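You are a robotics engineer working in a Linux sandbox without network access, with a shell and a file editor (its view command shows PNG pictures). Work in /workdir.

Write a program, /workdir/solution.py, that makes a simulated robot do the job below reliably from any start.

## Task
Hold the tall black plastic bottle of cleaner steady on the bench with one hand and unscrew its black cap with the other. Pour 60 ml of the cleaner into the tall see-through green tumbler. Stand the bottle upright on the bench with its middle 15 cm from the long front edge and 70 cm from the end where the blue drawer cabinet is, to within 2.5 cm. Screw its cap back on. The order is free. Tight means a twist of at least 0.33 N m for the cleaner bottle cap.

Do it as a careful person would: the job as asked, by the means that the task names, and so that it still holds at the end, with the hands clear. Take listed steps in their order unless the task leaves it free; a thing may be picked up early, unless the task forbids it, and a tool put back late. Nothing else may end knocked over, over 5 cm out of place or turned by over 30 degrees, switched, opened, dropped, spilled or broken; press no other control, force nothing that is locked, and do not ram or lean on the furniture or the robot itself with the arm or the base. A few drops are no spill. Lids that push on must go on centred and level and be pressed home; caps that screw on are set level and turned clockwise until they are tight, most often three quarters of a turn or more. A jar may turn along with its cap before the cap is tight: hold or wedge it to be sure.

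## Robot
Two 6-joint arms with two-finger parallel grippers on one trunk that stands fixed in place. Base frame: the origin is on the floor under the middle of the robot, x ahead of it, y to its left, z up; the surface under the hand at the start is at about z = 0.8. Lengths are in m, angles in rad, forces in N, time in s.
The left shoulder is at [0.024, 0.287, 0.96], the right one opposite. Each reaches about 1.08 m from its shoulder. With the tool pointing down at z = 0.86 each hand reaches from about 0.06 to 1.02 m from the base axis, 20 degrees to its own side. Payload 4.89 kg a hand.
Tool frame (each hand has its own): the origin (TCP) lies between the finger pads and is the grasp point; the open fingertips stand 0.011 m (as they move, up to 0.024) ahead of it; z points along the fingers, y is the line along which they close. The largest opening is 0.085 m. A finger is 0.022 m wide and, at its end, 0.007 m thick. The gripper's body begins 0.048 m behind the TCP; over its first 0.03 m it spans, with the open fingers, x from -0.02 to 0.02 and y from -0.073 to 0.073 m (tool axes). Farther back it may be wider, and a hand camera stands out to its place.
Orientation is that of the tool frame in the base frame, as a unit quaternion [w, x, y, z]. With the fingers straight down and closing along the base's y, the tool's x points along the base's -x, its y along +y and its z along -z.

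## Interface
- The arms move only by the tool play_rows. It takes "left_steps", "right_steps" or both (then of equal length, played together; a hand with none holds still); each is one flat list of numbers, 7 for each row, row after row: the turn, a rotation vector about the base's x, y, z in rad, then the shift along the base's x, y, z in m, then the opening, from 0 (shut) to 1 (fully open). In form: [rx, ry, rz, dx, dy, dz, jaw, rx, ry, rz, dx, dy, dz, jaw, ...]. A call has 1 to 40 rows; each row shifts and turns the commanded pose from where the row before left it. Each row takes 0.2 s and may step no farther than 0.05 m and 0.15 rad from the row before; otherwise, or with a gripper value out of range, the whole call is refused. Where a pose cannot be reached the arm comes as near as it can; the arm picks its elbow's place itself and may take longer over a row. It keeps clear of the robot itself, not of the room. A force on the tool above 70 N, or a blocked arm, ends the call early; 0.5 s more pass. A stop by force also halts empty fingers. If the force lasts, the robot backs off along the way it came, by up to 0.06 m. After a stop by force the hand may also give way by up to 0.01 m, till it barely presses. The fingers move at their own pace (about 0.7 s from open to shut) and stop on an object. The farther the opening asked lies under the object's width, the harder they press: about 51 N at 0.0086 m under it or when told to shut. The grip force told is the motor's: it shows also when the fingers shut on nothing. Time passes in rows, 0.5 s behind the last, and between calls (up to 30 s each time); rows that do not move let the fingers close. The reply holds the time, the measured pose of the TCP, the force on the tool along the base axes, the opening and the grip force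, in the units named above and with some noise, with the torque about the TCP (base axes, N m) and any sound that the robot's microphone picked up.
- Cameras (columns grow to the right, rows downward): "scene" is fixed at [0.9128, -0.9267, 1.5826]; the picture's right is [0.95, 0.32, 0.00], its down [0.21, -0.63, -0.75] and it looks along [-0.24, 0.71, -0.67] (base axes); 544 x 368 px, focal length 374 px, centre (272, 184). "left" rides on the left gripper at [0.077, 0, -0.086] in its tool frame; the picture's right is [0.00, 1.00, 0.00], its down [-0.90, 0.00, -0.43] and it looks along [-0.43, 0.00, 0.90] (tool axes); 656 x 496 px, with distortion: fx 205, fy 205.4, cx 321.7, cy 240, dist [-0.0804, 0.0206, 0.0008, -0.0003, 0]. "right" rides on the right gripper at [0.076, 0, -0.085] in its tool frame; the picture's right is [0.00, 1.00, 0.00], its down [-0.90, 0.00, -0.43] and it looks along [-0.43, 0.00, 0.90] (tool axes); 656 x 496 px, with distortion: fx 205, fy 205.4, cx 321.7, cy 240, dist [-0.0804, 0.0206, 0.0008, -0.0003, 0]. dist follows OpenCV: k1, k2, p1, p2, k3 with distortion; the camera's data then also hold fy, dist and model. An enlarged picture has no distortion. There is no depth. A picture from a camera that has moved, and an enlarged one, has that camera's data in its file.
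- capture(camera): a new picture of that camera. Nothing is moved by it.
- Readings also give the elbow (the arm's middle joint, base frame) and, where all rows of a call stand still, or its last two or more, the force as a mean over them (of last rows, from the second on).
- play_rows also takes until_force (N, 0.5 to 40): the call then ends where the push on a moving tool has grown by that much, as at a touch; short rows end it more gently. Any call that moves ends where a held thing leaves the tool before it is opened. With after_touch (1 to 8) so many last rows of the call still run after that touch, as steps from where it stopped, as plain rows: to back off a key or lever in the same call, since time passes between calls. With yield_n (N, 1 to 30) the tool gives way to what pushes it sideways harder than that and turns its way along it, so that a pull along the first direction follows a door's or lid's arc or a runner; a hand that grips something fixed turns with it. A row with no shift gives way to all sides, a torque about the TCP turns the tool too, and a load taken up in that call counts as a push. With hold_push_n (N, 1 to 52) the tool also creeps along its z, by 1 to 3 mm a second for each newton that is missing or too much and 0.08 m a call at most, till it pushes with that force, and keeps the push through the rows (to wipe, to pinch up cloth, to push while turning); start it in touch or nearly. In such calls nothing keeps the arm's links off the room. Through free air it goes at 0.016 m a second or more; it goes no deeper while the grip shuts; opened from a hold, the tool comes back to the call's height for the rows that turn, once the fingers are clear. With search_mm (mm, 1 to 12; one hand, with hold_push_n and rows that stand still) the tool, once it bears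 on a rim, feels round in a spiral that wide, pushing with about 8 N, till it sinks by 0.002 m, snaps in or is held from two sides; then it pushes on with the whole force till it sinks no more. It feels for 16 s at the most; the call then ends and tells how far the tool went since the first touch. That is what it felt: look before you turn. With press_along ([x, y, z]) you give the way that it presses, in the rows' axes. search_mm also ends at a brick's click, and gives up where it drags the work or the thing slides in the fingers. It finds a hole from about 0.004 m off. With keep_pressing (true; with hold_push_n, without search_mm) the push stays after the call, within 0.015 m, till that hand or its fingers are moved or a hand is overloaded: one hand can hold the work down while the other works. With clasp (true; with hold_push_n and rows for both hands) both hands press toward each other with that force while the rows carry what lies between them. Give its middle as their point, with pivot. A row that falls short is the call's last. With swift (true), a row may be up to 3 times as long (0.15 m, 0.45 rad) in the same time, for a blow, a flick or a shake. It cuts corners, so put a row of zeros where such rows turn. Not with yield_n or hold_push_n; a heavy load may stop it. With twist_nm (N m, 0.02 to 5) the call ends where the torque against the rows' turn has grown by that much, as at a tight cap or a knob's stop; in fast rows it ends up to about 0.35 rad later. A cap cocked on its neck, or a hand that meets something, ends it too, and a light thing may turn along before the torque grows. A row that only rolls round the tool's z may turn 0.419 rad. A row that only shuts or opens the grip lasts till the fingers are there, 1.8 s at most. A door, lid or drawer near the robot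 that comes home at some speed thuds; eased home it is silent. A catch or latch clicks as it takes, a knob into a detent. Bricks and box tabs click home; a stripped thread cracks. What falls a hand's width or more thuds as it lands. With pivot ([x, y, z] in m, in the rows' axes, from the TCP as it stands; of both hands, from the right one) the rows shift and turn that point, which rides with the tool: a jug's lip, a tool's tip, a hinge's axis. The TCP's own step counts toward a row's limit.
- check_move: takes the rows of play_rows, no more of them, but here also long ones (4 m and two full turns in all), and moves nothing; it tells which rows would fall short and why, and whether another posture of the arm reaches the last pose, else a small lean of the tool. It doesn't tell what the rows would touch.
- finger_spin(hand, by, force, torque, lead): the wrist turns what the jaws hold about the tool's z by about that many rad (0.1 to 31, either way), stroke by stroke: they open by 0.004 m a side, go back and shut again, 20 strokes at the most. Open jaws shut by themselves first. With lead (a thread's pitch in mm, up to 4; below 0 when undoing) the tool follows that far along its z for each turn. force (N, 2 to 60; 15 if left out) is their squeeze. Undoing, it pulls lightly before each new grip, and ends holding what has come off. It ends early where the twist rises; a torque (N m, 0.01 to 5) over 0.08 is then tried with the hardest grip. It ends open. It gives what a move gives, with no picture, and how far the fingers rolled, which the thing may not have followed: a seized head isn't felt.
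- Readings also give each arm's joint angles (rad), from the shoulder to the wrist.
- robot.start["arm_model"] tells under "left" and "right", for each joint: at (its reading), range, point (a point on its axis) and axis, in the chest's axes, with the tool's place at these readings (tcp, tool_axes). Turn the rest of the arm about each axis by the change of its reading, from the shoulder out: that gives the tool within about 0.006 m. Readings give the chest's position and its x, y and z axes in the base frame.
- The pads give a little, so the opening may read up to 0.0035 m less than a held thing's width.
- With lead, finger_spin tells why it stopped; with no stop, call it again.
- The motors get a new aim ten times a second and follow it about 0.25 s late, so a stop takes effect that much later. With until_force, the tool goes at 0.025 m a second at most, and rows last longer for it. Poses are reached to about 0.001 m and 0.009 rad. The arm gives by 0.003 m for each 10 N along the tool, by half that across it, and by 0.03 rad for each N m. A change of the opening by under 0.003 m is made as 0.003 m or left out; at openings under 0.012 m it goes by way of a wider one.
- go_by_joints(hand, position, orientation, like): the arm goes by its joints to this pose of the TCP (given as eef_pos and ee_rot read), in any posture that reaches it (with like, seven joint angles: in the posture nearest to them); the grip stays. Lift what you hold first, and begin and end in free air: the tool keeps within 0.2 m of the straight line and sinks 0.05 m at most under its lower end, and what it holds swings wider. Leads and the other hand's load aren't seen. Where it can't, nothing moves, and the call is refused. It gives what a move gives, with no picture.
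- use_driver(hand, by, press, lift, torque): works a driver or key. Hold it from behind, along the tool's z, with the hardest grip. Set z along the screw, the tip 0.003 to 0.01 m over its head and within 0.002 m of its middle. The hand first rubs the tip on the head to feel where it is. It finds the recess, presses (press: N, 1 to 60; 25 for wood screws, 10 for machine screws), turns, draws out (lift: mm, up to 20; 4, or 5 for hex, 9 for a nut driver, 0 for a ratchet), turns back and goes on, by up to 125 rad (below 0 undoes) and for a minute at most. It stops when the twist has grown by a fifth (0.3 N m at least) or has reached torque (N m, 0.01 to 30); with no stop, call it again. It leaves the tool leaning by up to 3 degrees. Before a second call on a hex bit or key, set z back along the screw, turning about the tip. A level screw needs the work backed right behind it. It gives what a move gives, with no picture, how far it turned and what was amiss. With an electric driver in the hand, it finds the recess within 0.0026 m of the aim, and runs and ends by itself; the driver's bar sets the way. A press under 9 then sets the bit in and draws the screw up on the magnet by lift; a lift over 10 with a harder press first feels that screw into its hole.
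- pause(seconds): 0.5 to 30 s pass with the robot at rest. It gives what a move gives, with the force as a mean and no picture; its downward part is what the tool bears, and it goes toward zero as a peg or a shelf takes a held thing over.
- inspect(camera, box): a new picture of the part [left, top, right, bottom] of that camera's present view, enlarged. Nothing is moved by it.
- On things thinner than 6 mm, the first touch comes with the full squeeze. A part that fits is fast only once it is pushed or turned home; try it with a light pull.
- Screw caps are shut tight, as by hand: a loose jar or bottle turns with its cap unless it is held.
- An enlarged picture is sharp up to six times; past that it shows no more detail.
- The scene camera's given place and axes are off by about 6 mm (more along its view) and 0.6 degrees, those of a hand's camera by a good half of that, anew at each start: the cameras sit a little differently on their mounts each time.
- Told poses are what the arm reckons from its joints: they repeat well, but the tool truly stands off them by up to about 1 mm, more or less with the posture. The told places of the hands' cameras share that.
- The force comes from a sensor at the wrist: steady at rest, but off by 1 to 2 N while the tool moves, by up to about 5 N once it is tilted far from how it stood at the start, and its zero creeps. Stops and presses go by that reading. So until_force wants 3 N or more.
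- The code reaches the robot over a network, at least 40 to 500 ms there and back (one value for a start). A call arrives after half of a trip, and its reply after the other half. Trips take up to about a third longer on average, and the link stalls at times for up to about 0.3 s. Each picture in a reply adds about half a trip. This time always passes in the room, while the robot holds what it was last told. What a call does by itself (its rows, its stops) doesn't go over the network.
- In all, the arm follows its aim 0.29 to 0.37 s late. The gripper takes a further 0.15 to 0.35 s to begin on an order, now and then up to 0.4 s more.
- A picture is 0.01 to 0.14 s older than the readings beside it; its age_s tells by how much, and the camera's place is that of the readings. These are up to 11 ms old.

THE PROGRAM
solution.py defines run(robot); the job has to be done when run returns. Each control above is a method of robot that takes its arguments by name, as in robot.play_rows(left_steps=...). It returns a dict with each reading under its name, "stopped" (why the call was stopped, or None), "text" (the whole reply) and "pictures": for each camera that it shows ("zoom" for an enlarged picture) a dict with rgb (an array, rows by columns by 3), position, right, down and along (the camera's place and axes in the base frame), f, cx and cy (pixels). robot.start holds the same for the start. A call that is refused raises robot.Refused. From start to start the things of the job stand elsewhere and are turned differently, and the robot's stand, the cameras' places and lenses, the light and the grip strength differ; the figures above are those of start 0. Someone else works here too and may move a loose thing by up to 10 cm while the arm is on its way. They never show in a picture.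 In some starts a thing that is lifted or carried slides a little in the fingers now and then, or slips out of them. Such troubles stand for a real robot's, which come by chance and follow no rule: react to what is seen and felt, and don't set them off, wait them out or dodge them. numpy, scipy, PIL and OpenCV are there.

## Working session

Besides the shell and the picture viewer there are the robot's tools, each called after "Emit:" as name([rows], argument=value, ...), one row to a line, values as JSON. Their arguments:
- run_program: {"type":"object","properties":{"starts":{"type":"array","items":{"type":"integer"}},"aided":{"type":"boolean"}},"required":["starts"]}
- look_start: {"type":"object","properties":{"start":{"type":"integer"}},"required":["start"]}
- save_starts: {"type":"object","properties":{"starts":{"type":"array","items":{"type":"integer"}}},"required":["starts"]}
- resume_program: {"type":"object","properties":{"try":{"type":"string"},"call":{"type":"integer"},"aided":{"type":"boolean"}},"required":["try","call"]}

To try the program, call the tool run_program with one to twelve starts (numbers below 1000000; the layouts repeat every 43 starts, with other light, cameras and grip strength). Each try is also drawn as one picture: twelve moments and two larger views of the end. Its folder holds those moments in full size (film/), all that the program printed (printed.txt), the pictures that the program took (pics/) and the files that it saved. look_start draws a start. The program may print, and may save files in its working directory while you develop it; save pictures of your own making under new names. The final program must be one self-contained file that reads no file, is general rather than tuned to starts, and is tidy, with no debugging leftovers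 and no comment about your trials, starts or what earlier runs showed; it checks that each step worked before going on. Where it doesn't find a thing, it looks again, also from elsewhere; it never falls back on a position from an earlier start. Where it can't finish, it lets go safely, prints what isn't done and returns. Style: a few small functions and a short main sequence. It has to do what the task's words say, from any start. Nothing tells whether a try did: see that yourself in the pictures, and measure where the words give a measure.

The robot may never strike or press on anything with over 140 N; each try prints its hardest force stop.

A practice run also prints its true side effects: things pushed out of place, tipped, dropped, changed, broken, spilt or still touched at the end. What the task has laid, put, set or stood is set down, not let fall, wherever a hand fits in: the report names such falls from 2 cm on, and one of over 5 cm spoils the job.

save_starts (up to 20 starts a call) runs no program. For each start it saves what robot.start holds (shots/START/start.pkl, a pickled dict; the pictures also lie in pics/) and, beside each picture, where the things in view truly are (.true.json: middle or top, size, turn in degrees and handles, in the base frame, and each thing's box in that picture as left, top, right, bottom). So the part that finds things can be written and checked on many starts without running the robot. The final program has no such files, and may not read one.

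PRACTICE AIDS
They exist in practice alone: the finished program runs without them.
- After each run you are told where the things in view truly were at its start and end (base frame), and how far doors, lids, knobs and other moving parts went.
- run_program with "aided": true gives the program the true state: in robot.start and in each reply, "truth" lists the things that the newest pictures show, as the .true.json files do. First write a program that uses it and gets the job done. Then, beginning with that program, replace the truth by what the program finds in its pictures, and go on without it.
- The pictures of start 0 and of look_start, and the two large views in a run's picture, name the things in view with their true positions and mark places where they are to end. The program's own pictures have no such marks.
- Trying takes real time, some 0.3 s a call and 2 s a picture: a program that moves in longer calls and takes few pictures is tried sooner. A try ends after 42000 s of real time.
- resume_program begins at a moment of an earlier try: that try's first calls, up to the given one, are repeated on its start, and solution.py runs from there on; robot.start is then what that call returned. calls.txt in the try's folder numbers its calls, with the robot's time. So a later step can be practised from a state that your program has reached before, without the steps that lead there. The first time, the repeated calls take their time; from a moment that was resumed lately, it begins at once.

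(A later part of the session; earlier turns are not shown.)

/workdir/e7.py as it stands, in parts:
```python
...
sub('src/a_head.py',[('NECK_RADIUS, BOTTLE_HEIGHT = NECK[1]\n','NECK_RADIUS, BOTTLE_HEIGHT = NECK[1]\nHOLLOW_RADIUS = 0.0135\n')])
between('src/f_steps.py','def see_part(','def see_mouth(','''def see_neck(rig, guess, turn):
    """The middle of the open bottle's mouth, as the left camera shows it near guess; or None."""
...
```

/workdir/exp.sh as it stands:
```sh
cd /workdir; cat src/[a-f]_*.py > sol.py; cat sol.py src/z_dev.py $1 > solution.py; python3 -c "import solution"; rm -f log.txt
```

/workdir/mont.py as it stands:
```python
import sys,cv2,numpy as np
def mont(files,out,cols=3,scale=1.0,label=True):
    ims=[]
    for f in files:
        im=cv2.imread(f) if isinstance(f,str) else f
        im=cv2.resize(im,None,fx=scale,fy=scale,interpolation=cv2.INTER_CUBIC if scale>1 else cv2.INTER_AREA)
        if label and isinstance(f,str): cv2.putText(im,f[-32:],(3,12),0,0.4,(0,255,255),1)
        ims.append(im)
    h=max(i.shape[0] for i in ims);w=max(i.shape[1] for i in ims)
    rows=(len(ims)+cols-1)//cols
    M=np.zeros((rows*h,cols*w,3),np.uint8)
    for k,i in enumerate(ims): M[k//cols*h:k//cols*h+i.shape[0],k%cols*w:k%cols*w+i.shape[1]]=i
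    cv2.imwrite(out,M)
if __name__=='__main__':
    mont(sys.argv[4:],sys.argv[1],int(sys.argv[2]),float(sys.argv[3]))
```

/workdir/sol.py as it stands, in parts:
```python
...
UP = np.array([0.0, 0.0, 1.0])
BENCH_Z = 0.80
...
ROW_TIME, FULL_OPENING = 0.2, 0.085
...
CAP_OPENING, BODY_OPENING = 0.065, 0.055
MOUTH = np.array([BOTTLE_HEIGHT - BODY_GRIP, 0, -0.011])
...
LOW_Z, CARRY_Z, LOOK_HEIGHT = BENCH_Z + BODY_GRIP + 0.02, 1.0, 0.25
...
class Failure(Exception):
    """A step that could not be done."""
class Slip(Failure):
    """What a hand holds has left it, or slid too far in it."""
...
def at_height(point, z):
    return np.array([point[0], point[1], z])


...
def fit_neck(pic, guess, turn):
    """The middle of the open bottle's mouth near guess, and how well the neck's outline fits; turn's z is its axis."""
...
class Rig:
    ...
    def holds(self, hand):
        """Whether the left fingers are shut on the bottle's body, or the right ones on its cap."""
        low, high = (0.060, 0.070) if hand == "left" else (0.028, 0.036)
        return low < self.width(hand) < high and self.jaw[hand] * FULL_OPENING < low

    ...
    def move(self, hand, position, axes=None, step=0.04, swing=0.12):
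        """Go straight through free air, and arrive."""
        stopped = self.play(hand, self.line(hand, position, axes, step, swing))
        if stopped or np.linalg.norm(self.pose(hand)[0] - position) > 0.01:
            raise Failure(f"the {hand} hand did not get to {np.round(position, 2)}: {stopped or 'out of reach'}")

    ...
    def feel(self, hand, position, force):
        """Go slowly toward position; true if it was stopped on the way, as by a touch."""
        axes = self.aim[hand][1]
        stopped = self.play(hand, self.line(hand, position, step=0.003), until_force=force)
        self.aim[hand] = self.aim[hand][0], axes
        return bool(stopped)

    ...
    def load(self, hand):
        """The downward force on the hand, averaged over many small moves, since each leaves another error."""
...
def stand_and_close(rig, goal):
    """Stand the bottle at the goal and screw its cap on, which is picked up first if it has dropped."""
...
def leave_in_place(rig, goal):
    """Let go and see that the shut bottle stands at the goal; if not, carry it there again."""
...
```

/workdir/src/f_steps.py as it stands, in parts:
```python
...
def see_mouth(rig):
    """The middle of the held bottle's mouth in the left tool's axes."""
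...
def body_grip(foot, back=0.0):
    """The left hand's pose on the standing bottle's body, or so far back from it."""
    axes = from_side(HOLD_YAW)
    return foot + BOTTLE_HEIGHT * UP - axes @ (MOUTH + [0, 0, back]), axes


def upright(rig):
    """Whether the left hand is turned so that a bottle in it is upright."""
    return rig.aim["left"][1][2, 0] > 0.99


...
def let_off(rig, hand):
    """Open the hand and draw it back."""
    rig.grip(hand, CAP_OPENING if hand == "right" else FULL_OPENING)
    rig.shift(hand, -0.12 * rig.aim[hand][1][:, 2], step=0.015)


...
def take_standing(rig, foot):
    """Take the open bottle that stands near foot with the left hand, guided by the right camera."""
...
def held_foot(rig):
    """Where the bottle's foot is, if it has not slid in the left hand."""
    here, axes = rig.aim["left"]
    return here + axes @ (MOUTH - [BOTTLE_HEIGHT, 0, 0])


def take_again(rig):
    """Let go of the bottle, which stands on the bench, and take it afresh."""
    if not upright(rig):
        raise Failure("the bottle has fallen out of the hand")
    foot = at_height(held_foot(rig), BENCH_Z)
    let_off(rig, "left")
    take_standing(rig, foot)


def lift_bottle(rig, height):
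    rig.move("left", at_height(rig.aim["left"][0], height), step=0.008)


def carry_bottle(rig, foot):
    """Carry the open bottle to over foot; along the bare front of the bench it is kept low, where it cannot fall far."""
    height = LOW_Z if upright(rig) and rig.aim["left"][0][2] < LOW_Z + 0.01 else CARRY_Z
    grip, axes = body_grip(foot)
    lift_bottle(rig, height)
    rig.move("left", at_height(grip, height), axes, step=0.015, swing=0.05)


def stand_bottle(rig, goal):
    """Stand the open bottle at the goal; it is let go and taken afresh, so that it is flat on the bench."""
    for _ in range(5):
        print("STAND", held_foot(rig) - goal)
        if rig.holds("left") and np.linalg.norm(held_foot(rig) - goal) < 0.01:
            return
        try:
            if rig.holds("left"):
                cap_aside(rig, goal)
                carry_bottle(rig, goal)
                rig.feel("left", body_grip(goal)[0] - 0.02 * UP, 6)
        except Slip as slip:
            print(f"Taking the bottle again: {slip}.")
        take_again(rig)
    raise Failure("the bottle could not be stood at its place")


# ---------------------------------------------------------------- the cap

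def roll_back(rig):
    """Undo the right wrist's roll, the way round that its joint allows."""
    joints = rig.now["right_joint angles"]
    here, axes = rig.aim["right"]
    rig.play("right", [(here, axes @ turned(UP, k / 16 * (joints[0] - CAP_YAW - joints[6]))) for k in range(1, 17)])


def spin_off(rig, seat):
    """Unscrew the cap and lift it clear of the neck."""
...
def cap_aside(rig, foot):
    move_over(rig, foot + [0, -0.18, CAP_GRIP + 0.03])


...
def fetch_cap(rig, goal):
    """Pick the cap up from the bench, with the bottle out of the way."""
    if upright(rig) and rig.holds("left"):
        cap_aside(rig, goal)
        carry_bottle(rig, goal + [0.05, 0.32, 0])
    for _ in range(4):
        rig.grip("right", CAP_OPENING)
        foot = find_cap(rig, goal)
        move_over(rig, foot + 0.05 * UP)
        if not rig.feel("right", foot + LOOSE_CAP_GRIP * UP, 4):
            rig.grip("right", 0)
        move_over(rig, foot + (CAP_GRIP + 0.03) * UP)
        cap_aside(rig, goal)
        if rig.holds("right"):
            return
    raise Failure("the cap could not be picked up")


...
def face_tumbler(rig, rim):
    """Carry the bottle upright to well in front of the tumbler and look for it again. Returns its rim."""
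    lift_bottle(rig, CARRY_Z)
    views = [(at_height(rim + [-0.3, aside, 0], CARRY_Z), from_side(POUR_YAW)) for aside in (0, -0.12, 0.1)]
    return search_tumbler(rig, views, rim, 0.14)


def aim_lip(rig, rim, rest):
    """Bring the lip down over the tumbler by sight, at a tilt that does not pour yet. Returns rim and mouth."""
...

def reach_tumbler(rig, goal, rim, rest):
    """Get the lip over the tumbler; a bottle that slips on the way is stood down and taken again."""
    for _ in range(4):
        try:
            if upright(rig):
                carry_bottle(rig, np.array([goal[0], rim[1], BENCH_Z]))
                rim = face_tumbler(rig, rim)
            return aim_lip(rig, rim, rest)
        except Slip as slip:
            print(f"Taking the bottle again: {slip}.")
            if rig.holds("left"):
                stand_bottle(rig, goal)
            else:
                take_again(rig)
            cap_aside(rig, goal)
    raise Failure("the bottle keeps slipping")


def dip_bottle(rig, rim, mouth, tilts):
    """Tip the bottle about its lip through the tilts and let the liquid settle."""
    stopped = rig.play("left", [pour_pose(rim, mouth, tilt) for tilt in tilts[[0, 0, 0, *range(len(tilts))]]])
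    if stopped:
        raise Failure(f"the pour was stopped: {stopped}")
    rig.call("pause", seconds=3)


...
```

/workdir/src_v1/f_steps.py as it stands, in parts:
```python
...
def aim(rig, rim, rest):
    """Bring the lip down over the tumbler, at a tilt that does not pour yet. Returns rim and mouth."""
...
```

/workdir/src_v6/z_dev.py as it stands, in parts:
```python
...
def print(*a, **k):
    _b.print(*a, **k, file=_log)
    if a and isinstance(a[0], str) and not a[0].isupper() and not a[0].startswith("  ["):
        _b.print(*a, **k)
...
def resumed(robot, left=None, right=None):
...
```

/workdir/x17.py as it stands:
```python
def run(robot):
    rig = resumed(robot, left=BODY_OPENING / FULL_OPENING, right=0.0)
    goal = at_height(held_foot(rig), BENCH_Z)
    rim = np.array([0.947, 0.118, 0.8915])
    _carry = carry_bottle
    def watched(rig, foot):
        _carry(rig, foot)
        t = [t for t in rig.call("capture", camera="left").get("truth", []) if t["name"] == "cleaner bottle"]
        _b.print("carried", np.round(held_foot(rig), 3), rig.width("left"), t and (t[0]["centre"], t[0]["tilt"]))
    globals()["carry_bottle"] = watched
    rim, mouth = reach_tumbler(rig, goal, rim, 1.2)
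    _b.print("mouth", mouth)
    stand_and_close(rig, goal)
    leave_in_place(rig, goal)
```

Emit:
resume_program(try="050_start127", call=89, aided=true)

```text
start 127: the program ran to its end; ended at 440 s after 106 calls; force stops 0; side effects: none; picture: runs/055_start127/film.png
truly, at the start (base frame, m): cleaner bottle middle [0.564, 0.006, 0.882], turned 147.0 degrees; rinse tumbler middle [0.947, 0.118, 0.846], turned -90.0 degrees; front bench strip top [0.53, -0.05, 0.8], turned -90.0 degrees; cleaner bottle cap middle [0.564, 0.006, 0.962], turned 147.0 degrees
truly, at the end (base frame, m): cleaner bottle middle [0.533, -0.157, 0.882], turned 158.0 degrees; rinse tumbler middle [0.947, 0.118, 0.846], turned -90.0 degrees; front bench strip top [0.53, -0.05, 0.8], turned -90.0 degrees; cleaner bottle cap middle [0.533, -0.157, 0.962], turned 152.0 degrees; airbrush handle middle [0.757, 0.024, 0.806], turned -6.0 degrees; big cleaning brush middle [0.789, -0.13, 0.804], turned -4.0 degrees; airbrush body middle [0.806, 0.003, 0.808], turned 101.0 degrees; small plastic cup middle [0.817, -0.052, 0.816], turned -90.0 degrees; air valve middle [0.786, 0.069, 0.806], turned 51.0 degrees; paper towel middle [0.825, -0.032, 0.803], its own corners [[0.7, 0.106, 0.8], [0.697, -0.148, 0.8], [0.949, -0.177, 0.8], [0.944, 0.09, 0.833]], 100% lying open; wooden clay tool middle [0.824, -0.199, 0.805], turned -94.0 degrees; needle guide middle [0.829, 0.061, 0.803], turned -174.0 degrees; blue paintbrush middle [0.839, -0.136, 0.803], turned -58.0 degrees; steel pick middle [0.831, -0.217, 0.803], turned -85.0 degrees; sculpting spatula middle [0.839, -0.228, 0.802], turned -84.0 degrees; airbrush needle middle [0.87, 0.019, 0.801], turned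 4.0 degrees
truly, parts that move: turntable plate turns from 0 (shut) to 360 (open) degrees: 0 at the start, 0 to 0 on the way, 0 at the end; spray trigger slides from 0 (shut) to 3 (open) mm: -0 at the start, -0 to -0 on the way, -0 at the end; regulator knob turns from 0 (shut) to 280 (open) degrees: 0 at the start, 0 to 0 on the way, 0 at the end; pliers handle turns from 0 (shut) to 28 (open) degrees: -0 at the start, -0 to -0 on the way, -0 at the end
carried [0.535 0.118 0.82 ] 0.0624 ([0.543, 0.106, 0.883], 0)
Taking the bottle again: the bottle's neck is not where it should be in the left hand.
carried [ 0.535 -0.155  0.925] 0.0624 ([0.546, -0.172, 0.969], 2)
carried [ 0.535 -0.155  0.82 ] 0.0624 ([0.534, -0.152, 0.902], 0)
carried [0.535 0.124 0.82 ] 0.0624 ([0.534, 0.127, 0.902], 0)
mouth [ 0.0892 -0.0039 -0.0189]
carried [ 0.535 -0.155  0.925] 0.0619 ([0.533, -0.153, 1.003], 2)
```

```bash
cd /workdir; cut -c1-200 runs/055_start127/log.txt | sed -n 1,60p; sed -n '/def fit_neck/,/^# ---/p' src/b_vision.py; sed -n '/^# -* the bottle/,/def fit_neck/p' src/b_vision.py
```

```text
  [p3 t=182.4 left {' bottle': ([0.543, 0.106, 0.883], 0), 'tumbler': ([0.947, 0.118, 0.846], 0), 'tle cap': ([0.534, -0.334, 0.991], 0)}]
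  [p6 t=188.6 left {' bottle': ([0.653, 0.112, 0.974], 2), 'tumbler': ([0.947, 0.118, 0.846], 0), 'tle cap': ([0.534, -0.334, 0.991], 0)}]
  [p7 t=188.6 left {' bottle': ([0.653, 0.112, 0.974], 2), 'tumbler': ([0.947, 0.118, 0.846], 0), 'tle cap': ([0.534, -0.334, 0.991], 0)}]
RIM [0.941  0.124  0.8915] [0.9431 0.1243 0.8902] 0.881744921207428 0.20463142
  [p9 t=196.8 left {' bottle': ([0.87, 0.026, 0.957], 69), 'tumbler': ([0.947, 0.118, 0.846], 0), 'tle cap': ([0.534, -0.334, 0.991], 0)}]
MOUTH [ 0.0784 -0.0111  0.0114] 0.24667357
  [p11 t=199.0 left {' bottle': ([0.87, 0.027, 0.978], 69), 'tumbler': ([0.947, 0.118, 0.846], 0), 'tle cap': ([0.534, -0.334, 0.991], 0)}]
MOUTH [ 0.0764 -0.015   0.0088] 0.24091664
Taking the bottle again: the bottle's neck is not where it should be in the left hand.
STAND [0.2939 0.1681 0.1805]
  [p16 t=209.9 left {' bottle': ([0.546, -0.172, 0.969], 2), 'tumbler': ([0.947, 0.118, 0.846], 0), 'tle cap': ([0.535, -0.335, 0.991], 1)}]
  [17 t=217.2 play_rows stopped: stopped in row 31 (left hand): the force on the tool changed by as much as was asked; the commanded pose now lies on the row's line, as far along as the tool got]
  [p21 t=224.4 right {' bottle': ([0.549, -0.176, 0.882], 0), 'tumbler': ([0.947, 0.118, 0.846], 0), 'tle cap': ([0.536, -0.157, 1.034], 1)}]
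BOTTLE [ 0.5478 -0.1814  0.8   ] 0.6886128
  [p23 t=226.2 right {' bottle': ([0.549, -0.176, 0.882], 0), 'tumbler': ([0.947, 0.118, 0.846], 0), 'tle cap': ([0.548, -0.182, 1.034], 1)}]
BOTTLE [ 0.5478 -0.1819  0.8   ] 0.650345
  [p26 t=229.5 right {' bottle': ([0.549, -0.176, 0.882], 0), 'tumbler': ([0.947, 0.118, 0.846], 0), 'tle cap': ([0.548, -0.182, 1.034], 1)}]
BOTTLE [ 0.5473 -0.1819  0.8   ] 0.6050027
STAND [ 0.0128 -0.0272  0.    ]
  [p32 t=242.1 left {' bottle': ([0.534, -0.152, 0.902], 0), 'tumbler': ([0.947, 0.118, 0.846], 0), 'tle cap': ([0.535, -0.335, 0.991], 1)}]
  [33 t=245.0 play_rows stopped: stopped in row 9 (left hand): the force on the tool changed by as much as was asked; the commanded pose now lies on the row's line, as far along as the tool got]
  [p37 t=252.4 right {' bottle': ([0.534, -0.152, 0.882], 0), 'tumbler': ([0.947, 0.118, 0.846], 0), 'tle cap': ([0.535, -0.154, 1.034], 1)}]
BOTTLE [ 0.5336 -0.158   0.8   ] 0.6754166
  [p40 t=255.5 right {' bottle': ([0.534, -0.152, 0.882], 0), 'tumbler': ([0.947, 0.118, 0.846], 0), 'tle cap': ([0.535, -0.155, 1.034], 1)}]
BOTTLE [ 0.5331 -0.1585  0.8   ] 0.6264607
STAND [-0.0014 -0.0033  0.    ]
  [p46 t=271.6 left {' bottle': ([0.534, 0.127, 0.902], 0), 'tumbler': ([0.947, 0.118, 0.846], 0), 'tle cap': ([0.535, -0.335, 0.993], 0)}]
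  [p49 t=277.9 left {' bottle': ([0.634, 0.134, 1.007], 0), 'tumbler': ([0.947, 0.118, 0.846], 0), 'tle cap': ([0.535, -0.335, 0.993], 0)}]
  [p50 t=277.9 left {' bottle': ([0.634, 0.134, 1.007], 0), 'tumbler': ([0.947, 0.118, 0.846], 0), 'tle cap': ([0.535, -0.335, 0.993], 0)}]
RIM [0.9411 0.1243 0.8915] [0.9424 0.1245 0.8905] 0.8593761920928955 0.20791316
  [p52 t=286.0 left {' bottle': ([0.881, 0.068, 0.971], 69), 'tumbler': ([0.947, 0.118, 0.846], 0), 'tle cap': ([0.535, -0.335, 0.993], 0)}]
MOUTH [ 0.0894 -0.0033 -0.0188] 0.80401284
  [p53 t=286.0 left {' bottle': ([0.881, 0.068, 0.971], 69), 'tumbler': ([0.947, 0.118, 0.846], 0), 'tle cap': ([0.535, -0.335, 0.993], 0)}]
NEAR [0.9432 0.1223 0.8886] 0.6939089298248291
  [p55 t=288.9 left {' bottle': ([0.887, 0.06, 0.933], 69), 'tumbler': ([0.947, 0.118, 0.846], 0), 'tle cap': ([0.535, -0.335, 0.993], 0)}]
MOUTH [ 0.0892 -0.0039 -0.0189] 0.8250588
  [p56 t=288.9 left {' bottle': ([0.887, 0.06, 0.933], 69), 'tumbler': ([0.947, 0.118, 0.846], 0), 'tle cap': ([0.535, -0.335, 0.993], 0)}]
NEAR [0.9431 0.1225 0.8891] 0.7620224356651306
STAND [0.2989 0.1601 0.0833]
  [p61 t=302.9 left {' bottle': ([0.533, -0.153, 1.003], 2), 'tumbler': ([0.947, 0.118, 0.846], 0), 'tle cap': ([0.535, -0.335, 0.993], 0)}]
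  [63 t=313.6 play_rows stopped: stopped in row 3 (left hand): the force on the tool changed by as much as was asked; the commanded pose now lies on the row's line, as far along as the tool got]
  [p67 t=321.0 right {' bottle': ([0.534, -0.154, 0.882], 0), 'tumbler': ([0.947, 0.118, 0.846], 0), 'tle cap': ([0.536, -0.156, 1.042], 1)}]
BOTTLE [ 0.5337 -0.1592  0.8   ] 0.66835445
  [p70 t=324.2 right {' bottle': ([0.534, -0.154, 0.882], 0), 'tumbler': ([0.947, 0.118, 0.846], 0), 'tle cap': ([0.536, -0.156, 1.042], 1)}]
BOTTLE [ 0.5332 -0.1597  0.8   ] 0.6233213
STAND [-0.0013 -0.0045  0.    ]
  [74 t=339.2 play_rows stopped: stopped in row 12 (right hand): it sank and bears again, or is held from two sides; the commanded pose is now the measured one]
SEATED [0.0018 0.0011 0.0031] [0. 0. 0.]
SIDEWAYS [-0.1 -0.7  0.3]
  [81 t=353.6 play_rows stopped: stopped in row 12 (right hand): it sank and bears again, or is held from two sides; the commanded pose is now the measured one]
SEATED [0.0029 0.0019 0.0032] [0.004 0.    0.   ]
SIDEWAYS [-0.2 -0.4  0.4]
SEATED [ 0.0001  0.004  -0.0017] [0.    0.004 0.   ]
SIDEWAYS [ 4.9 -1.4 10.7]
  [95 t=422.9 finger_spin stopped: the twist at the wrist rose to the torque asked for]
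SPIN the twist at the wrist rose to the torque asked for 5.096 [ 0.5324 -0.1569  0.9748] 0.0475 0.0619
  [p102 t=437.2 right {' bottle': ([0.533, -0.157, 0.882], 0), 'tumbler': ([0.947, 0.118, 0.846], 0), 'tle cap': ([0.533, -0.157, 0.962], 0)}]
BOTTLE [ 0.532  -0.1627  0.8   ] 0.68285924
def fit_neck(pic, guess, turn):
    """The middle of the open bottle's mouth near guess, and how well the neck's outline fits; turn's z is its axis."""
    def sharpness(mouth):
        return np.sum(darker_inside(pic, gray, mouth + shape[0], shape[1], 0.25 * scale) ** 0.7)

    shape = outline(pic, [(radius, height - BOTTLE_HEIGHT) for radius, height in NECK], guess, turn)
    scale = pixels_per_mm(pic, guess)
    mouths = lattice(guess, np.eye(3), 0.018, 0.0015)
    scores = outline_score(pic, mouths, shape, 0.8 * scale)
    gray = gaussian_filter(pic["rgb"].mean(-1), 0.15 * scale)
    best, sight = mouths[np.argsort(-scores)[:4]], guess - pic["position"]
    starts = [*best, *(best[0] + part * sight for part in (-0.15, -0.1, -0.05, 0.05))]
    return max((climb(sharpness, start) for start in starts), key=lambda fit: fit[1])[0], scores.max()


# ---------------------------------------------------------------- the bottle

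OUTLINE_POINTS = 90


def outline(pic, profile, foot, turn=np.eye(3)):
    """Points round the outline of a convex turned shape, relative to its foot, and their outward pixel normals."""
    points = np.vstack([circle(radius) + height * UP for radius, height in profile]) @ turn.T
    pixels = project(pic, foot + points)
    if not np.isfinite(pixels).all():
        return np.zeros((0, 3)), np.zeros((0, 2))
    hull = cv2.convexHull(pixels.astype(np.float32), returnPoints=False)[:, 0]
    hull = np.append(hull, hull[0])
    length = np.append(0, np.cumsum(np.linalg.norm(np.diff(pixels[hull], axis=0), axis=1)))
    ticks = np.linspace(0, length[-1], OUTLINE_POINTS, endpoint=False)
    points = np.stack([np.interp(ticks, length, points[hull, k]) for k in range(3)], -1)
    return points, ring_normals(project(pic, foot + points))


def darker_inside(pic, gray, points, normals, gap):
    """For each outline point, by how much the picture steps from dark within to light without."""
    pixels = project(pic, points)
    return np.maximum(np.nan_to_num(sample(gray, pixels + gap * normals) - sample(gray, pixels - gap * normals)), 0)


def outline_score(pic, places, shape, size):
    """Up to 1: how well a dark shape's outline fits at each of the places, to within size pixels."""
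    steps = darker_inside(pic, logs(pic, 0.7 * size).mean(0), places[:, None] + shape[0], shape[1], 1.5 * size)
    return np.tanh(1.5 * steps).sum(-1) / OUTLINE_POINTS


def spot_bottle(pics):
    """Places where every picture shows the black of the bottle's upper body, best first."""
    grid = plane([0.62, 0, BENCH_Z + 0.115], 0.42, 0.006)
    votes = []
    for pic in pics:
        gray = logs(pic, 0.7).mean(0)
        dark = np.nan_to_num(np.clip(np.median(gray) - sample(gray, project(pic, grid)), -0.3, 1.2))
        votes.append(gaussian_filter(dark, 3) - 0.8 * gaussian_filter(dark, 10))
    return peaks(np.min(votes, 0) + np.mean(votes, 0), grid, 4, 10)


def fit_standing(pic, shape, guess, reach):
    """The foot of a dark shape that stands on the bench within reach of guess, and how well its outline fits."""
    foot = at_height(guess, BENCH_Z)
    scale = pic["f"] / np.linalg.norm(foot + np.mean(shape, 0)[1] * UP - pic["position"])
    for half, step in ((reach, 0.006), (0.012, 0.002), (0.003, 0.0005)):
        feet = plane(foot, half, step).reshape(-1, 3)
        scores = outline_score(pic, feet, outline(pic, shape, foot), max(1.0, 0.6 * step * scale))
        foot = feet[scores.argmax()]
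    return foot, scores.max()


def fit_neck(pic, guess, turn):
```

```bash
cd /workdir; cat > t55.py <<'EOF'
import pickle,cv2
from sol import *
from mont import mont
ims=[]
for n in (3,46,32):
    p,now=pickle.load(open(f'runs/055_start127/p{n}.pkl','rb'))
    here=np.array(now['left_eef_pos']); axes=Rotation.from_quat(np.roll(now['left_ee_rot'],-1)).as_matrix()
    g=here+axes@MOUTH
    m,s=fit_neck(p,g,axes[:,[1,2,0]])
    print(n,np.round((m-here)@axes,4),round(s,2),now['left_ft_force'],now['left_torque'])
    ims.append((255*(p['rgb'][:,:,::-1]/255.)**0.7).astype(np.uint8))
mont(ims,'v/a.png',3,0.8)
EOF
python3 t55.py
```

```text
3 [ 0.072  -0.0051 -0.0199] 0.5 [-0.1, -1.6, 4.4] [-0.05, -0.03, -0.06]
46 [ 0.0905 -0.0029 -0.0174] 0.74 [-0.3, 0.5, -2.5] [-0.04, -0.11, -0.06]
32 [ 0.0895 -0.0028 -0.0178] 0.77 [-0.4, -0.2, -3.2] [-0.1, -0.16, 0.0]
```

View /workdir/v/a.png

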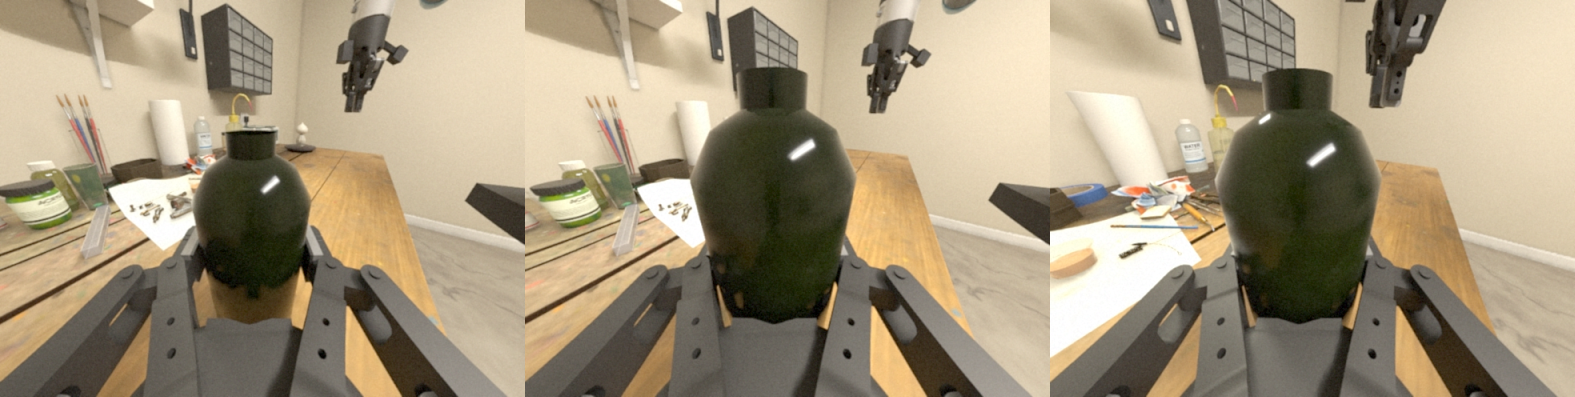

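```bash
cd /workdir; python3 - <<'EOF'
import glob,re,numpy as np
from sol import MOUTH
R=[]
for f in sorted(glob.glob('runs/03[6-9]*/log.txt')+glob.glob('runs/04[79]*/log.txt')+glob.glob('runs/05*/log.txt')):
    for l in open(f):
        if l.startswith('MOUTH'):
            v=np.array(re.search(r'\[(.*?)\]',l).group(1).split(),float); R.append((f,v-MOUTH,float(l.split()[-1]))); break
for f,d,s in R: print(f[5:-8],np.round(d*1000,1),round(np.linalg.norm(d)*1000,1),round(s,2))
EOF
```

```text
036_start38 [-0.5 -2.9 -1. ] 3.1 0.86
036_start39 [ -8.7 -10.9  21.6] 25.7 0.22
036_start40 [-1.8  0.6  3.6] 4.1 0.77
036_start41 [-6.9 -8.7 23.9] 26.4 0.22
036_start42 [-2.9 -3.4  3. ] 5.4 0.76
036_start44 [-0.7  0.7 -7.2] 7.3 0.82
036_start45 [-8.6 -4.4 -5. ] 10.9 0.73
036_start61 [ 4.2 -3.5  0.7] 5.5 0.88
036_start67 [ 0.1 -0.4  4.1] 4.1 0.85
036_start71 [-0.5 -4.   2.5] 4.7 0.79
036_start74 [-5.6  1.3 -8.2] 10.0 0.75
036_start75 [-2.7 -4.6  2.8] 6.0 0.77
047_start100 [ 4.6 -1.9  4.7] 6.8 0.9
047_start101 [ 1.8 -1.5 -5. ] 5.5 0.85
047_start114 [0.6 1.3 3.8] 4.1 0.84
047_start177 [3.  1.2 0. ] 3.2 0.86
047_start182 [ 3.9  0.8 -2.4] 4.6 0.86
047_start183 [-0.2  1.2  2.8] 3.1 0.83
049_start109 [-15.8  -0.9  -4. ] 16.3 0.75
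049_start111 [-3.3  3.9  1.8] 5.4 0.77
049_start134 [1.4 1.8 0.5] 2.3 0.8
049_start138 [-0.9  1.  -1.5] 2.0 0.78
054_start127 [-0.3 -3.2 -5.5] 6.4 0.83
054_start32 [ 0.4 -0.3 -2.7] 2.7 0.81
054_start9 [ -7.8  -0.4 -10.1] 12.8 0.74
055_start127 [-11.6 -11.1  22.4] 27.6 0.25
```

```bash
cd /workdir; python3 - <<'EOF'
p='src/f_steps.py'; s=open(p).read()
a=s.index('def take_again'); b=s.index('# ---------------------------------------------------------------- the cap')
s=s[:a]+'''def lift_bottle(rig, height):
    rig.move("left", at_height(rig.aim["left"][0], height), step=0.008)


def carry_bottle(rig, foot):
    """Carry the open bottle to over foot; along the bench's bare front it is kept low, where it cannot fall far."""
    height = LOW_Z if upright(rig) and rig.aim["left"][0][2] < LOW_Z + 0.03 else CARRY_Z
    grip, axes = body_grip(foot)
    lift_bottle(rig, height)
    rig.move("left", at_height(grip, height), axes, step=0.015, swing=0.05)


def stand_down(rig, foot):
    """Stand the bottle at foot if it is still held; let go and take it afresh, so that it is flat on the bench."""
    try:
        if rig.holds("left"):
            cap_aside(rig, foot)
            carry_bottle(rig, foot)
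            rig.feel("left", body_grip(foot)[0] - 0.02 * UP, 6)
    except Slip as slip:
        print(f"Taking the bottle again: {slip}.")
    if not upright(rig):
        raise Failure("the bottle has fallen out of the hand")
    foot = at_height(held_foot(rig), BENCH_Z)
    let_off(rig, "left")
    take_standing(rig, foot)


def stand_bottle(rig, goal):
    """Get the open bottle to stand at the goal, with the left hand on it."""
    for _ in range(5):
        print("STAND", held_foot(rig) - goal)
        if rig.holds("left") and np.linalg.norm(held_foot(rig) - goal) < 0.01:
            return
        stand_down(rig, goal)
    raise Failure("the bottle could not be stood at its place")


'''+s[b:]
a=s.index('def reach_tumbler'); b=s.index('def dip_bottle')
s=s[:a]+'''def reach_tumbler(rig, goal, rim, rest):
    """Get the lip over the tumbler; a bottle that slips on the way is stood down and taken again."""
    abreast = np.array([goal[0], rim[1], BENCH_Z])
    for _ in range(5):
        try:
            if upright(rig):
                carry_bottle(rig, abreast)
                if np.linalg.norm(see_mouth(rig) - MOUTH) > 0.014:
                    raise Slip("it has slid in the left hand")
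                rim = face_tumbler(rig, rim)
            return aim_lip(rig, rim, rest)
        except Slip as slip:
            print(f"Taking the bottle again: {slip}.")
            stand_down(rig, abreast)
            cap_aside(rig, goal)
    raise Failure("the bottle keeps slipping")


'''+s[b:]
open(p,'w').write(s)
EOF
sh exp.sh x17.py; python3 - <<'EOF'
import json,glob
for d in sorted(glob.glob('/workdir/shots/*'),key=lambda s:int(s.split('/')[-1])):
    T={}
    for f in glob.glob(d+'/pics/*.true.json'):
        j=json.load(open(f)); j=j if isinstance(j,list) else j.get('things',[])
        for t in j: T[t['name']]=t.get('centre') or t.get('top')
    print(d.split('/')[-1],T.get('rinse tumbler',[0,0])[:2],end='; ')
EOF
```

```text
0 [0.947, 0.118]; 1 [0.847, 0.118]; 2 [0.897, 0.018]; 3 [0.947, 0.118]; 4 [0.947, 0.069]; 5 [0.897, 0.068]; 6 [0.997, 0.018]; 7 [0.847, 0.168]; 8 [1.047, 0.168]; 9 [0.897, 0.219]; 10 [0.947, 0.019]; 11 [0.847, 0.118]; 12 [0.897, 0.168]; 13 [0.947, 0.068]; 14 [0.947, 0.219]; 15 [0.847, 0.068]; 16 [0.947, 0.118]; 17 [0.847, 0.168]; 18 [0.897, 0.168]; 19 [0.997, 0.018]; 20 [0.947, 0.019]; 21 [0.897, 0.168]; 22 [0.847, 0.068]; 23 [0.947, 0.218]; 24 [0.947, 0.119]; 25 [0.897, 0.068]; 26 [0.847, 0.118]; 27 [0.847, 0.068]; 28 [0.897, 0.069]; 29 [0.897, 0.118]; 30 [0.847, 0.018]; 31 [0.897, 0.018]; 32 [0.947, 0.119]; 33 [0.897, 0.118]; 34 [0.997, 0.068]; 35 [0.947, 0.069]; 36 [0.947, 0.218]; 37 [0.847, 0.068]; 38 [1.047, 0.168]; 39 [0.897, 0.168]; 40 [0.947, 0.118]; 41 [0.947, 0.118]; 42 [0.897, 0.168]; 43 [0.947, 0.118]; 44 [0.847, 0.118]; 45 [0.897, 0.019]; 86 [0.947, 0.119]; 87 [0.847, 0.118]; 
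```

Emit:
resume_program(try="050_start127", call=89, aided=true)

```text
start 127: the program ran to its end; ended at 361 s after 71 calls; force stops 0; side effects: none; picture: runs/056_start127/film.png
truly, at the start (base frame, m): cleaner bottle middle [0.564, 0.006, 0.882], turned 147.0 degrees; rinse tumbler middle [0.947, 0.118, 0.846], turned -90.0 degrees; front bench strip top [0.53, -0.05, 0.8], turned -90.0 degrees; cleaner bottle cap middle [0.564, 0.006, 0.962], turned 147.0 degrees
truly, at the end (base frame, m): cleaner bottle middle [0.533, -0.158, 0.882], turned 158.0 degrees; rinse tumbler middle [0.947, 0.118, 0.846], turned -90.0 degrees; front bench strip top [0.53, -0.05, 0.8], turned -90.0 degrees; cleaner bottle cap middle [0.533, -0.158, 0.962], turned 138.0 degrees; airbrush handle middle [0.757, 0.024, 0.806], turned -6.0 degrees; big cleaning brush middle [0.789, -0.13, 0.804], turned -4.0 degrees; small cleaning brush middle [0.774, -0.117, 0.803], turned -51.0 degrees; airbrush body middle [0.806, 0.003, 0.808], turned 101.0 degrees; small plastic cup middle [0.817, -0.052, 0.816], turned -90.0 degrees; air valve middle [0.786, 0.069, 0.806], turned 51.0 degrees; paper towel middle [0.825, -0.032, 0.803], its own corners [[0.7, 0.106, 0.8], [0.697, -0.148, 0.8], [0.949, -0.177, 0.8], [0.944, 0.09, 0.833]], 100% lying open; wooden clay tool middle [0.824, -0.199, 0.805], turned -94.0 degrees; needle guide middle [0.829, 0.061, 0.803], turned -174.0 degrees; blue paintbrush middle [0.839, -0.136, 0.803], turned -58.0 degrees; steel pick middle [0.831, -0.217, 0.803], turned -85.0 degrees; sculpting spatula middle [0.839, -0.228, 0.802], turned -84.0 degrees
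truly, parts that move: pliers handle turns from 0 (shut) to 28 (open) degrees: -0 at the start, -0 to -0 on the way, -0 at the end
carried [0.535 0.118 0.82 ] 0.0624 ([0.543, 0.106, 0.883], 0)
Taking the bottle again: it has slid in the left hand.
carried [0.535 0.118 0.82 ] 0.0624 ([0.543, 0.106, 0.883], 0)
carried [0.535 0.118 0.82 ] 0.0619 ([0.534, 0.12, 0.902], 0)
mouth [ 0.0891 -0.0033 -0.0191]
carried [ 0.535 -0.155  0.925] 0.0619 ([0.534, -0.153, 1.009], 0)
```

```bash
cd /workdir; for d in runs/037_start136 runs/049_start138; do grep -n -A4 -m1 finger_spin $d/calls.txt | tr '\n' ';'; echo; done; cat > x18.py <<'EOF'
def run(robot):
    rig = resumed(robot, left=BODY_OPENING / FULL_OPENING, right=0.0)
    goal = at_height(held_foot(rig), BENCH_Z)
    rim = at_height(goal + [0.407, 0.268, 0], 0.8915)
    for more in (0, 0.05):
        abreast = np.array([goal[0], rim[1] + more, BENCH_Z])
        carry_bottle(rig, abreast)
        _b.print("mouth", np.round(see_mouth(rig) - MOUTH, 4), rig.now["left_elbow"], rig.now["left_joint angles"])
        stand_down(rig, abreast)
        cap_aside(rig, goal)
        _b.print("retaken", np.round(held_foot(rig), 3))
    stand_and_close(rig, goal)
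    leave_in_place(rig, goal)
EOF
sh exp.sh x18.py
```

```text
86:86 167.3 s finger_spin;87-87 168.9 s play_rows;88-88 173.2 s play_rows;89-89 176.2 s play_rows;90-90 180.4 s play_rows;
84:84 154.2 s finger_spin;85-85 155.7 s play_rows;86-86 159.8 s play_rows;87-87 162.7 s play_rows;88-88 166.8 s play_rows;
```

Emit:
resume_program(try="037_start136", call=89, aided=true)

```text
start 136: the program crashed; ended at 199 s after 12 calls; force stops 0; side effects: cleaner bottle/cap is still touched; picture: runs/057_start136/film.png
truly, at the start (base frame, m): cleaner bottle middle [0.498, 0.041, 0.882], turned 84.0 degrees; rinse tumbler middle [0.847, 0.168, 0.846], turned -90.0 degrees; front bench strip top [0.43, 0.0, 0.8], turned -90.0 degrees; cleaner bottle cap middle [0.498, 0.041, 0.962], turned 84.0 degrees; airbrush handle middle [0.657, 0.074, 0.806], turned -6.0 degrees; air valve middle [0.686, 0.119, 0.806], turned 51.0 degrees; needle case middle [0.734, 0.194, 0.808], turned 69.0 degrees; spring guide middle [0.706, 0.102, 0.805], turned 9.0 degrees; spout cap middle [0.818, -0.315, 0.931], turned -90.0 degrees; needle guide middle [0.729, 0.111, 0.803], turned -174.0 degrees; airbrush body middle [0.706, 0.053, 0.808], turned 101.0 degrees; green paint jar cap middle [0.847, 0.236, 0.872], turned -15.0 degrees; small plastic cup middle [0.717, -0.002, 0.816], turned -90.0 degrees; wooden clay tool middle [0.724, -0.149, 0.805], turned -94.0 degrees; paper towel middle [0.725, 0.018, 0.803], its own corners [[0.6, 0.156, 0.8], [0.597, -0.098, 0.8], [0.849, -0.127, 0.8], [0.844, 0.14, 0.833]], 100% lying open; teal paint bottle cap middle [0.889, 0.211, 0.897], turned -90.0 degrees
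truly, at the end (base frame, m): cleaner bottle middle [0.43, 0.17, 0.882], turned 84.0 degrees; rinse tumbler middle [0.847, 0.168, 0.846], turned -90.0 degrees; front bench strip top [0.43, 0.0, 0.8], turned -90.0 degrees; cleaner bottle cap middle [0.428, -0.011, 0.991], turned 84.0 degrees; airbrush handle middle [0.657, 0.074, 0.806], turned -6.0 degrees; big cleaning brush middle [0.689, -0.08, 0.804], turned -4.0 degrees; air valve middle [0.686, 0.119, 0.806], turned 51.0 degrees; small cleaning brush middle [0.674, -0.067, 0.803], turned -51.0 degrees; airbrush body middle [0.706, 0.053, 0.808], turned 101.0 degrees; small plastic cup middle [0.717, -0.002, 0.816], turned -90.0 degrees; chuck nut middle [0.714, 0.125, 0.804], turned 179.0 degrees; spring guide middle [0.706, 0.102, 0.805], turned 9.0 degrees; needle case middle [0.734, 0.194, 0.808], turned 69.0 degrees; paper towel middle [0.725, 0.018, 0.803], its own corners [[0.6, 0.156, 0.8], [0.597, -0.098, 0.8], [0.849, -0.127, 0.8], [0.844, 0.14, 0.833]], 100% lying open; needle guide middle [0.729, 0.111, 0.803], turned -174.0 degrees; wooden clay tool middle [0.724, -0.149, 0.805], turned -94.0 degrees
truly, parts that move: turntable plate turns from 0 (shut) to 360 (open) degrees: 0 at the start, 0 to 0 on the way, 0 at the end; spray trigger slides from 0 (shut) to 3 (open) mm: -0 at the start, -0 to -0 on the way, -0 at the end; regulator knob turns from 0 (shut) to 280 (open) degrees: 0 at the start, 0 to 0 on the way, 0 at the end; pliers handle turns from 0 (shut) to 28 (open) degrees: -0 at the start, -0 to -0 on the way, -0 at the end
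mouth [ 0.0026  0.005  -0.0059] [0.16, 0.4481, 1.3719] [-0.34, 0.248, 0.0, 2.625, 1.332, -0.229, 0.028]
Traceback (most recent call last):
  File "solution.py", line 1102, in run
    stand_down(rig, abreast)
    ~~~~~~~~~~^^^^^^^^^^^^^^
  File "solution.py", line 742, in stand_down
    let_off(rig, "left")
    ~~~~~~~^^^^^^^^^^^^^
  File "solution.py", line 685, in let_off
    rig.shift(hand, -0.12 * rig.aim[hand][1][:, 2], step=0.015)
    ~~~~~~~~~^^^^^^^^^^^^^^^^^^^^^^^^^^^^^^^^^^^^^^^^^^^^^^^^^^
  File "solution.py", line 458, in shift
    self.move(hand, self.aim[hand][0] + by, step=step)
    ~~~~~~~~~^^^^^^^^^^^^^^^^^^^^^^^^^^^^^^^^^^^^^^^^^
  File "solution.py", line 455, in move
    raise Failure(f"the {hand} hand did not get to {np.round(position, 2)}: {stopped or 'out of reach'}")
<run_path>.Failure: the left hand did not get to [0.37 0.26 0.88]: out of reach
```

Emit:
resume_program(try="049_start138", call=87, aided=true)

```text
start 138: the program ran to its end; ended at 362 s after 81 calls; force stops 0; side effects: none; picture: runs/058_start138/film.png
truly, at the start (base frame, m): cleaner bottle middle [0.494, 0.089, 0.882], turned -121.0 degrees; rinse tumbler middle [0.897, 0.219, 0.846], turned -90.0 degrees; front bench strip top [0.48, 0.05, 0.8], turned -90.0 degrees; cleaner bottle cap middle [0.494, 0.089, 0.962], turned -121.0 degrees; spout cap middle [0.868, -0.265, 0.931], turned -90.0 degrees; needle case middle [0.784, 0.245, 0.808], turned 69.0 degrees; wooden clay tool middle [0.774, -0.099, 0.805], turned -94.0 degrees; spray trigger middle [0.775, 0.65, 0.897], slid to -0.0 (shut 0.0, open 0.003); air valve middle [0.736, 0.169, 0.806], turned 51.0 degrees; sculpting spatula middle [0.789, -0.127, 0.802], turned -84.0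 degrees; steel pick middle [0.781, -0.117, 0.803], turned -85.0 degrees; pliers handle middle [0.804, -0.148, 0.806], turned to -0.0 degrees (shut 0.0, open 28.0); whole airbrush middle [0.764, 0.65, 0.877], turned -90.0 degrees
truly, at the end (base frame, m): cleaner bottle middle [0.486, -0.05, 0.882], turned -130.0 degrees; rinse tumbler middle [0.897, 0.219, 0.846], turned -90.0 degrees; front bench strip top [0.48, 0.05, 0.8], turned -90.0 degrees; cleaner bottle cap middle [0.486, -0.05, 0.962], turned -151.0 degrees; airbrush handle middle [0.707, 0.124, 0.806], turned -6.0 degrees; big cleaning brush middle [0.739, -0.03, 0.804], turned -4.0 degrees; small cleaning brush middle [0.724, -0.017, 0.803], turned -51.0 degrees; airbrush body middle [0.756, 0.103, 0.808], turned 101.0 degrees; air valve middle [0.736, 0.169, 0.806], turned 51.0 degrees; small plastic cup middle [0.767, 0.048, 0.816], turned -90.0 degrees; spring guide middle [0.756, 0.153, 0.805], turned 9.0 degrees; paper towel middle [0.775, 0.069, 0.803], its own corners [[0.65, 0.206, 0.8], [0.647, -0.048, 0.8], [0.899, -0.077, 0.8], [0.894, 0.19, 0.833]], 100% lying open; chuck nut middle [0.764, 0.175, 0.804], turned 179.0 degrees; needle guide middle [0.779, 0.161, 0.803], turned -174.0 degrees; wooden clay tool middle [0.774, -0.099, 0.805], turned -94.0 degrees; needle spring middle [0.792, 0.153, 0.803], turned 8.0 degrees
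truly, parts that move: spray trigger slides from 0 (shut) to 3 (open) mm: -0 at the start, -0 to -0 on the way, -0 at the end; pliers handle turns from 0 (shut) to 28 (open) degrees: -0 at the start, -0 to -0 on the way, -0 at the end; turntable plate turns from 0 (shut) to 360 (open) degrees: 0 at the start, 0 to 0 on the way, 0 at the end; regulator knob turns from 0 (shut) to 280 (open) degrees: 0 at the start, 0 to 0 on the way, 0 at the end
mouth [-0.0008  0.0011  0.0002] [0.185, 0.4709, 1.363] [-0.438, 0.323, 0.0, 2.47, 1.234, -0.127, 0.016]
The cap has to be picked up: the right hand lost its hold.
retaken [0.486 0.217 0.8  ]
mouth [-0.0008  0.0014 -0.0002] [0.176, 0.49, 1.3629] [-0.595, 0.325, 0.0, 2.461, 1.232, 0.028, 0.019]
retaken [0.486 0.268 0.8  ]
```

```bash
cd /workdir; sed -i 's/abreast = np.array(\[goal\[0\], rim\[1\], BENCH_Z\])/abreast = np.array([goal[0] + 0.08, rim[1], BENCH_Z])/; s/carry_bottle(rig, goal + \[0.05, 0.32, 0\])/carry_bottle(rig, goal + [0.08, 0.32, 0])/' src/f_steps.py; grep -n "0.08, " src/f_steps.py; cat > x18.py <<'EOF'
def run(robot):
    rig = resumed(robot, left=BODY_OPENING / FULL_OPENING, right=0.0)
    goal = at_height(held_foot(rig), BENCH_Z)
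    for part in (0.25, 0.5, 0.75, 1.0, 1.2):
        abreast = goal + [0.08 * min(part, 1), 0.268 * part, 0]
        carry_bottle(rig, abreast)
        _b.print("mouth", np.round(see_mouth(rig) - MOUTH, 4), rig.now["left_joint angles"])
        rig.feel("left", body_grip(abreast)[0] - 0.02 * UP, 6)
        _b.print(robot.check_move(left_steps=[0, 0, 0, *(-0.12 * rig.aim["left"][1][:, 2]), 1])["text"][:200])
        try:
            stand_down(rig, abreast)
        except Failure as f:
            _b.print("FAIL", f, rig.now["left_joint angles"]); take_standing(rig, abreast)
        cap_aside(rig, goal)
        _b.print("retaken", np.round(held_foot(rig), 3))
    stand_and_close(rig, goal)
    leave_in_place(rig, goal)
EOF
sh exp.sh x18.py
```

```text
298:        carry_bottle(rig, goal + [0.08, 0.32, 0])
452:    abreast = np.array([goal[0] + 0.08, rim[1], BENCH_Z])
```

Emit:
resume_program(try="037_start136", call=89, aided=true)

```text
start 136: the program ran to its end; ended at 593 s after 209 calls; force stops 0; side effects: none; picture: runs/059_start136/film.png
truly, at the start (base frame, m): cleaner bottle middle [0.498, 0.041, 0.882], turned 84.0 degrees; rinse tumbler middle [0.847, 0.168, 0.846], turned -90.0 degrees; front bench strip top [0.43, 0.0, 0.8], turned -90.0 degrees; cleaner bottle cap middle [0.498, 0.041, 0.962], turned 84.0 degrees; airbrush handle middle [0.657, 0.074, 0.806], turned -6.0 degrees; air valve middle [0.686, 0.119, 0.806], turned 51.0 degrees; needle case middle [0.734, 0.194, 0.808], turned 69.0 degrees; spring guide middle [0.706, 0.102, 0.805], turned 9.0 degrees; spout cap middle [0.818, -0.315, 0.931], turned -90.0 degrees; needle guide middle [0.729, 0.111, 0.803], turned -174.0 degrees; airbrush body middle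 [0.706, 0.053, 0.808], turned 101.0 degrees; green paint jar cap middle [0.847, 0.236, 0.872], turned -15.0 degrees; small plastic cup middle [0.717, -0.002, 0.816], turned -90.0 degrees; wooden clay tool middle [0.724, -0.149, 0.805], turned -94.0 degrees; paper towel middle [0.725, 0.018, 0.803], its own corners [[0.6, 0.156, 0.8], [0.597, -0.098, 0.8], [0.849, -0.127, 0.8], [0.844, 0.14, 0.833]], 100% lying open; teal paint bottle cap middle [0.889, 0.211, 0.897], turned -90.0 degrees
truly, at the end (base frame, m): cleaner bottle middle [0.429, -0.099, 0.882], turned 82.0 degrees; rinse tumbler middle [0.847, 0.168, 0.846], turned -90.0 degrees; front bench strip top [0.43, 0.0, 0.8], turned -90.0 degrees; cleaner bottle cap middle [0.429, -0.099, 0.962], turned 70.0 degrees; airbrush handle middle [0.657, 0.074, 0.806], turned -6.0 degrees; big cleaning brush middle [0.689, -0.08, 0.804], turned -4.0 degrees; small cleaning brush middle [0.674, -0.067, 0.803], turned -51.0 degrees; airbrush body middle [0.706, 0.053, 0.808], turned 101.0 degrees; air valve middle [0.686, 0.119, 0.806], turned 51.0 degrees; small plastic cup middle [0.717, -0.002, 0.816], turned -90.0 degrees; paper towel middle [0.725, 0.018, 0.803], its own corners [[0.6, 0.156, 0.8], [0.597, -0.098, 0.8], [0.849, -0.127, 0.8], [0.844, 0.14, 0.833]], 100% lying open; chuck nut middle [0.714, 0.125, 0.804], turned 179.0 degrees; needle guide middle [0.729, 0.111, 0.803], turned -174.0 degrees; wooden clay tool middle [0.724, -0.149, 0.805], turned -94.0 degrees; needle spring middle [0.742, 0.103, 0.803], turned 8.0 degrees; blue paintbrush middle [0.739, -0.086, 0.803], turned -58.0 degrees
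truly, parts that move: pliers handle turns from 0 (shut) to 28 (open) degrees: -0 at the start, -0 to -0 on the way, -0 at the end
mouth [ 0.0028  0.0057 -0.0063] [0.401, 0.422, 0.0, 2.274, 1.134, -0.972, 0.005]
every row is in reach
retaken [ 0.443 -0.035  0.8  ]
mouth [ 0.0034  0.0058 -0.003 ] [0.185, 0.38, 0.0, 2.354, 1.166, -0.756, 0.0]
every row is in reach
retaken [0.464 0.029 0.8  ]
mouth [ 0.003   0.0057 -0.0036] [-0.035, 0.365, 0.0, 2.393, 1.194, -0.536, 0.005]
every row is in reach
retaken [0.484 0.097 0.8  ]
mouth [ 0.0028  0.0059 -0.0025] [-0.25, 0.363, 0.0, 2.393, 1.203, -0.321, 0.014]
every row is in reach
retaken [0.505 0.164 0.8  ]
mouth [ 0.0029  0.0059 -0.0027] [-0.419, 0.354, 0.0, 2.409, 1.208, -0.148, 0.016]
every row is in reach
retaken [0.505 0.217 0.8  ]
```

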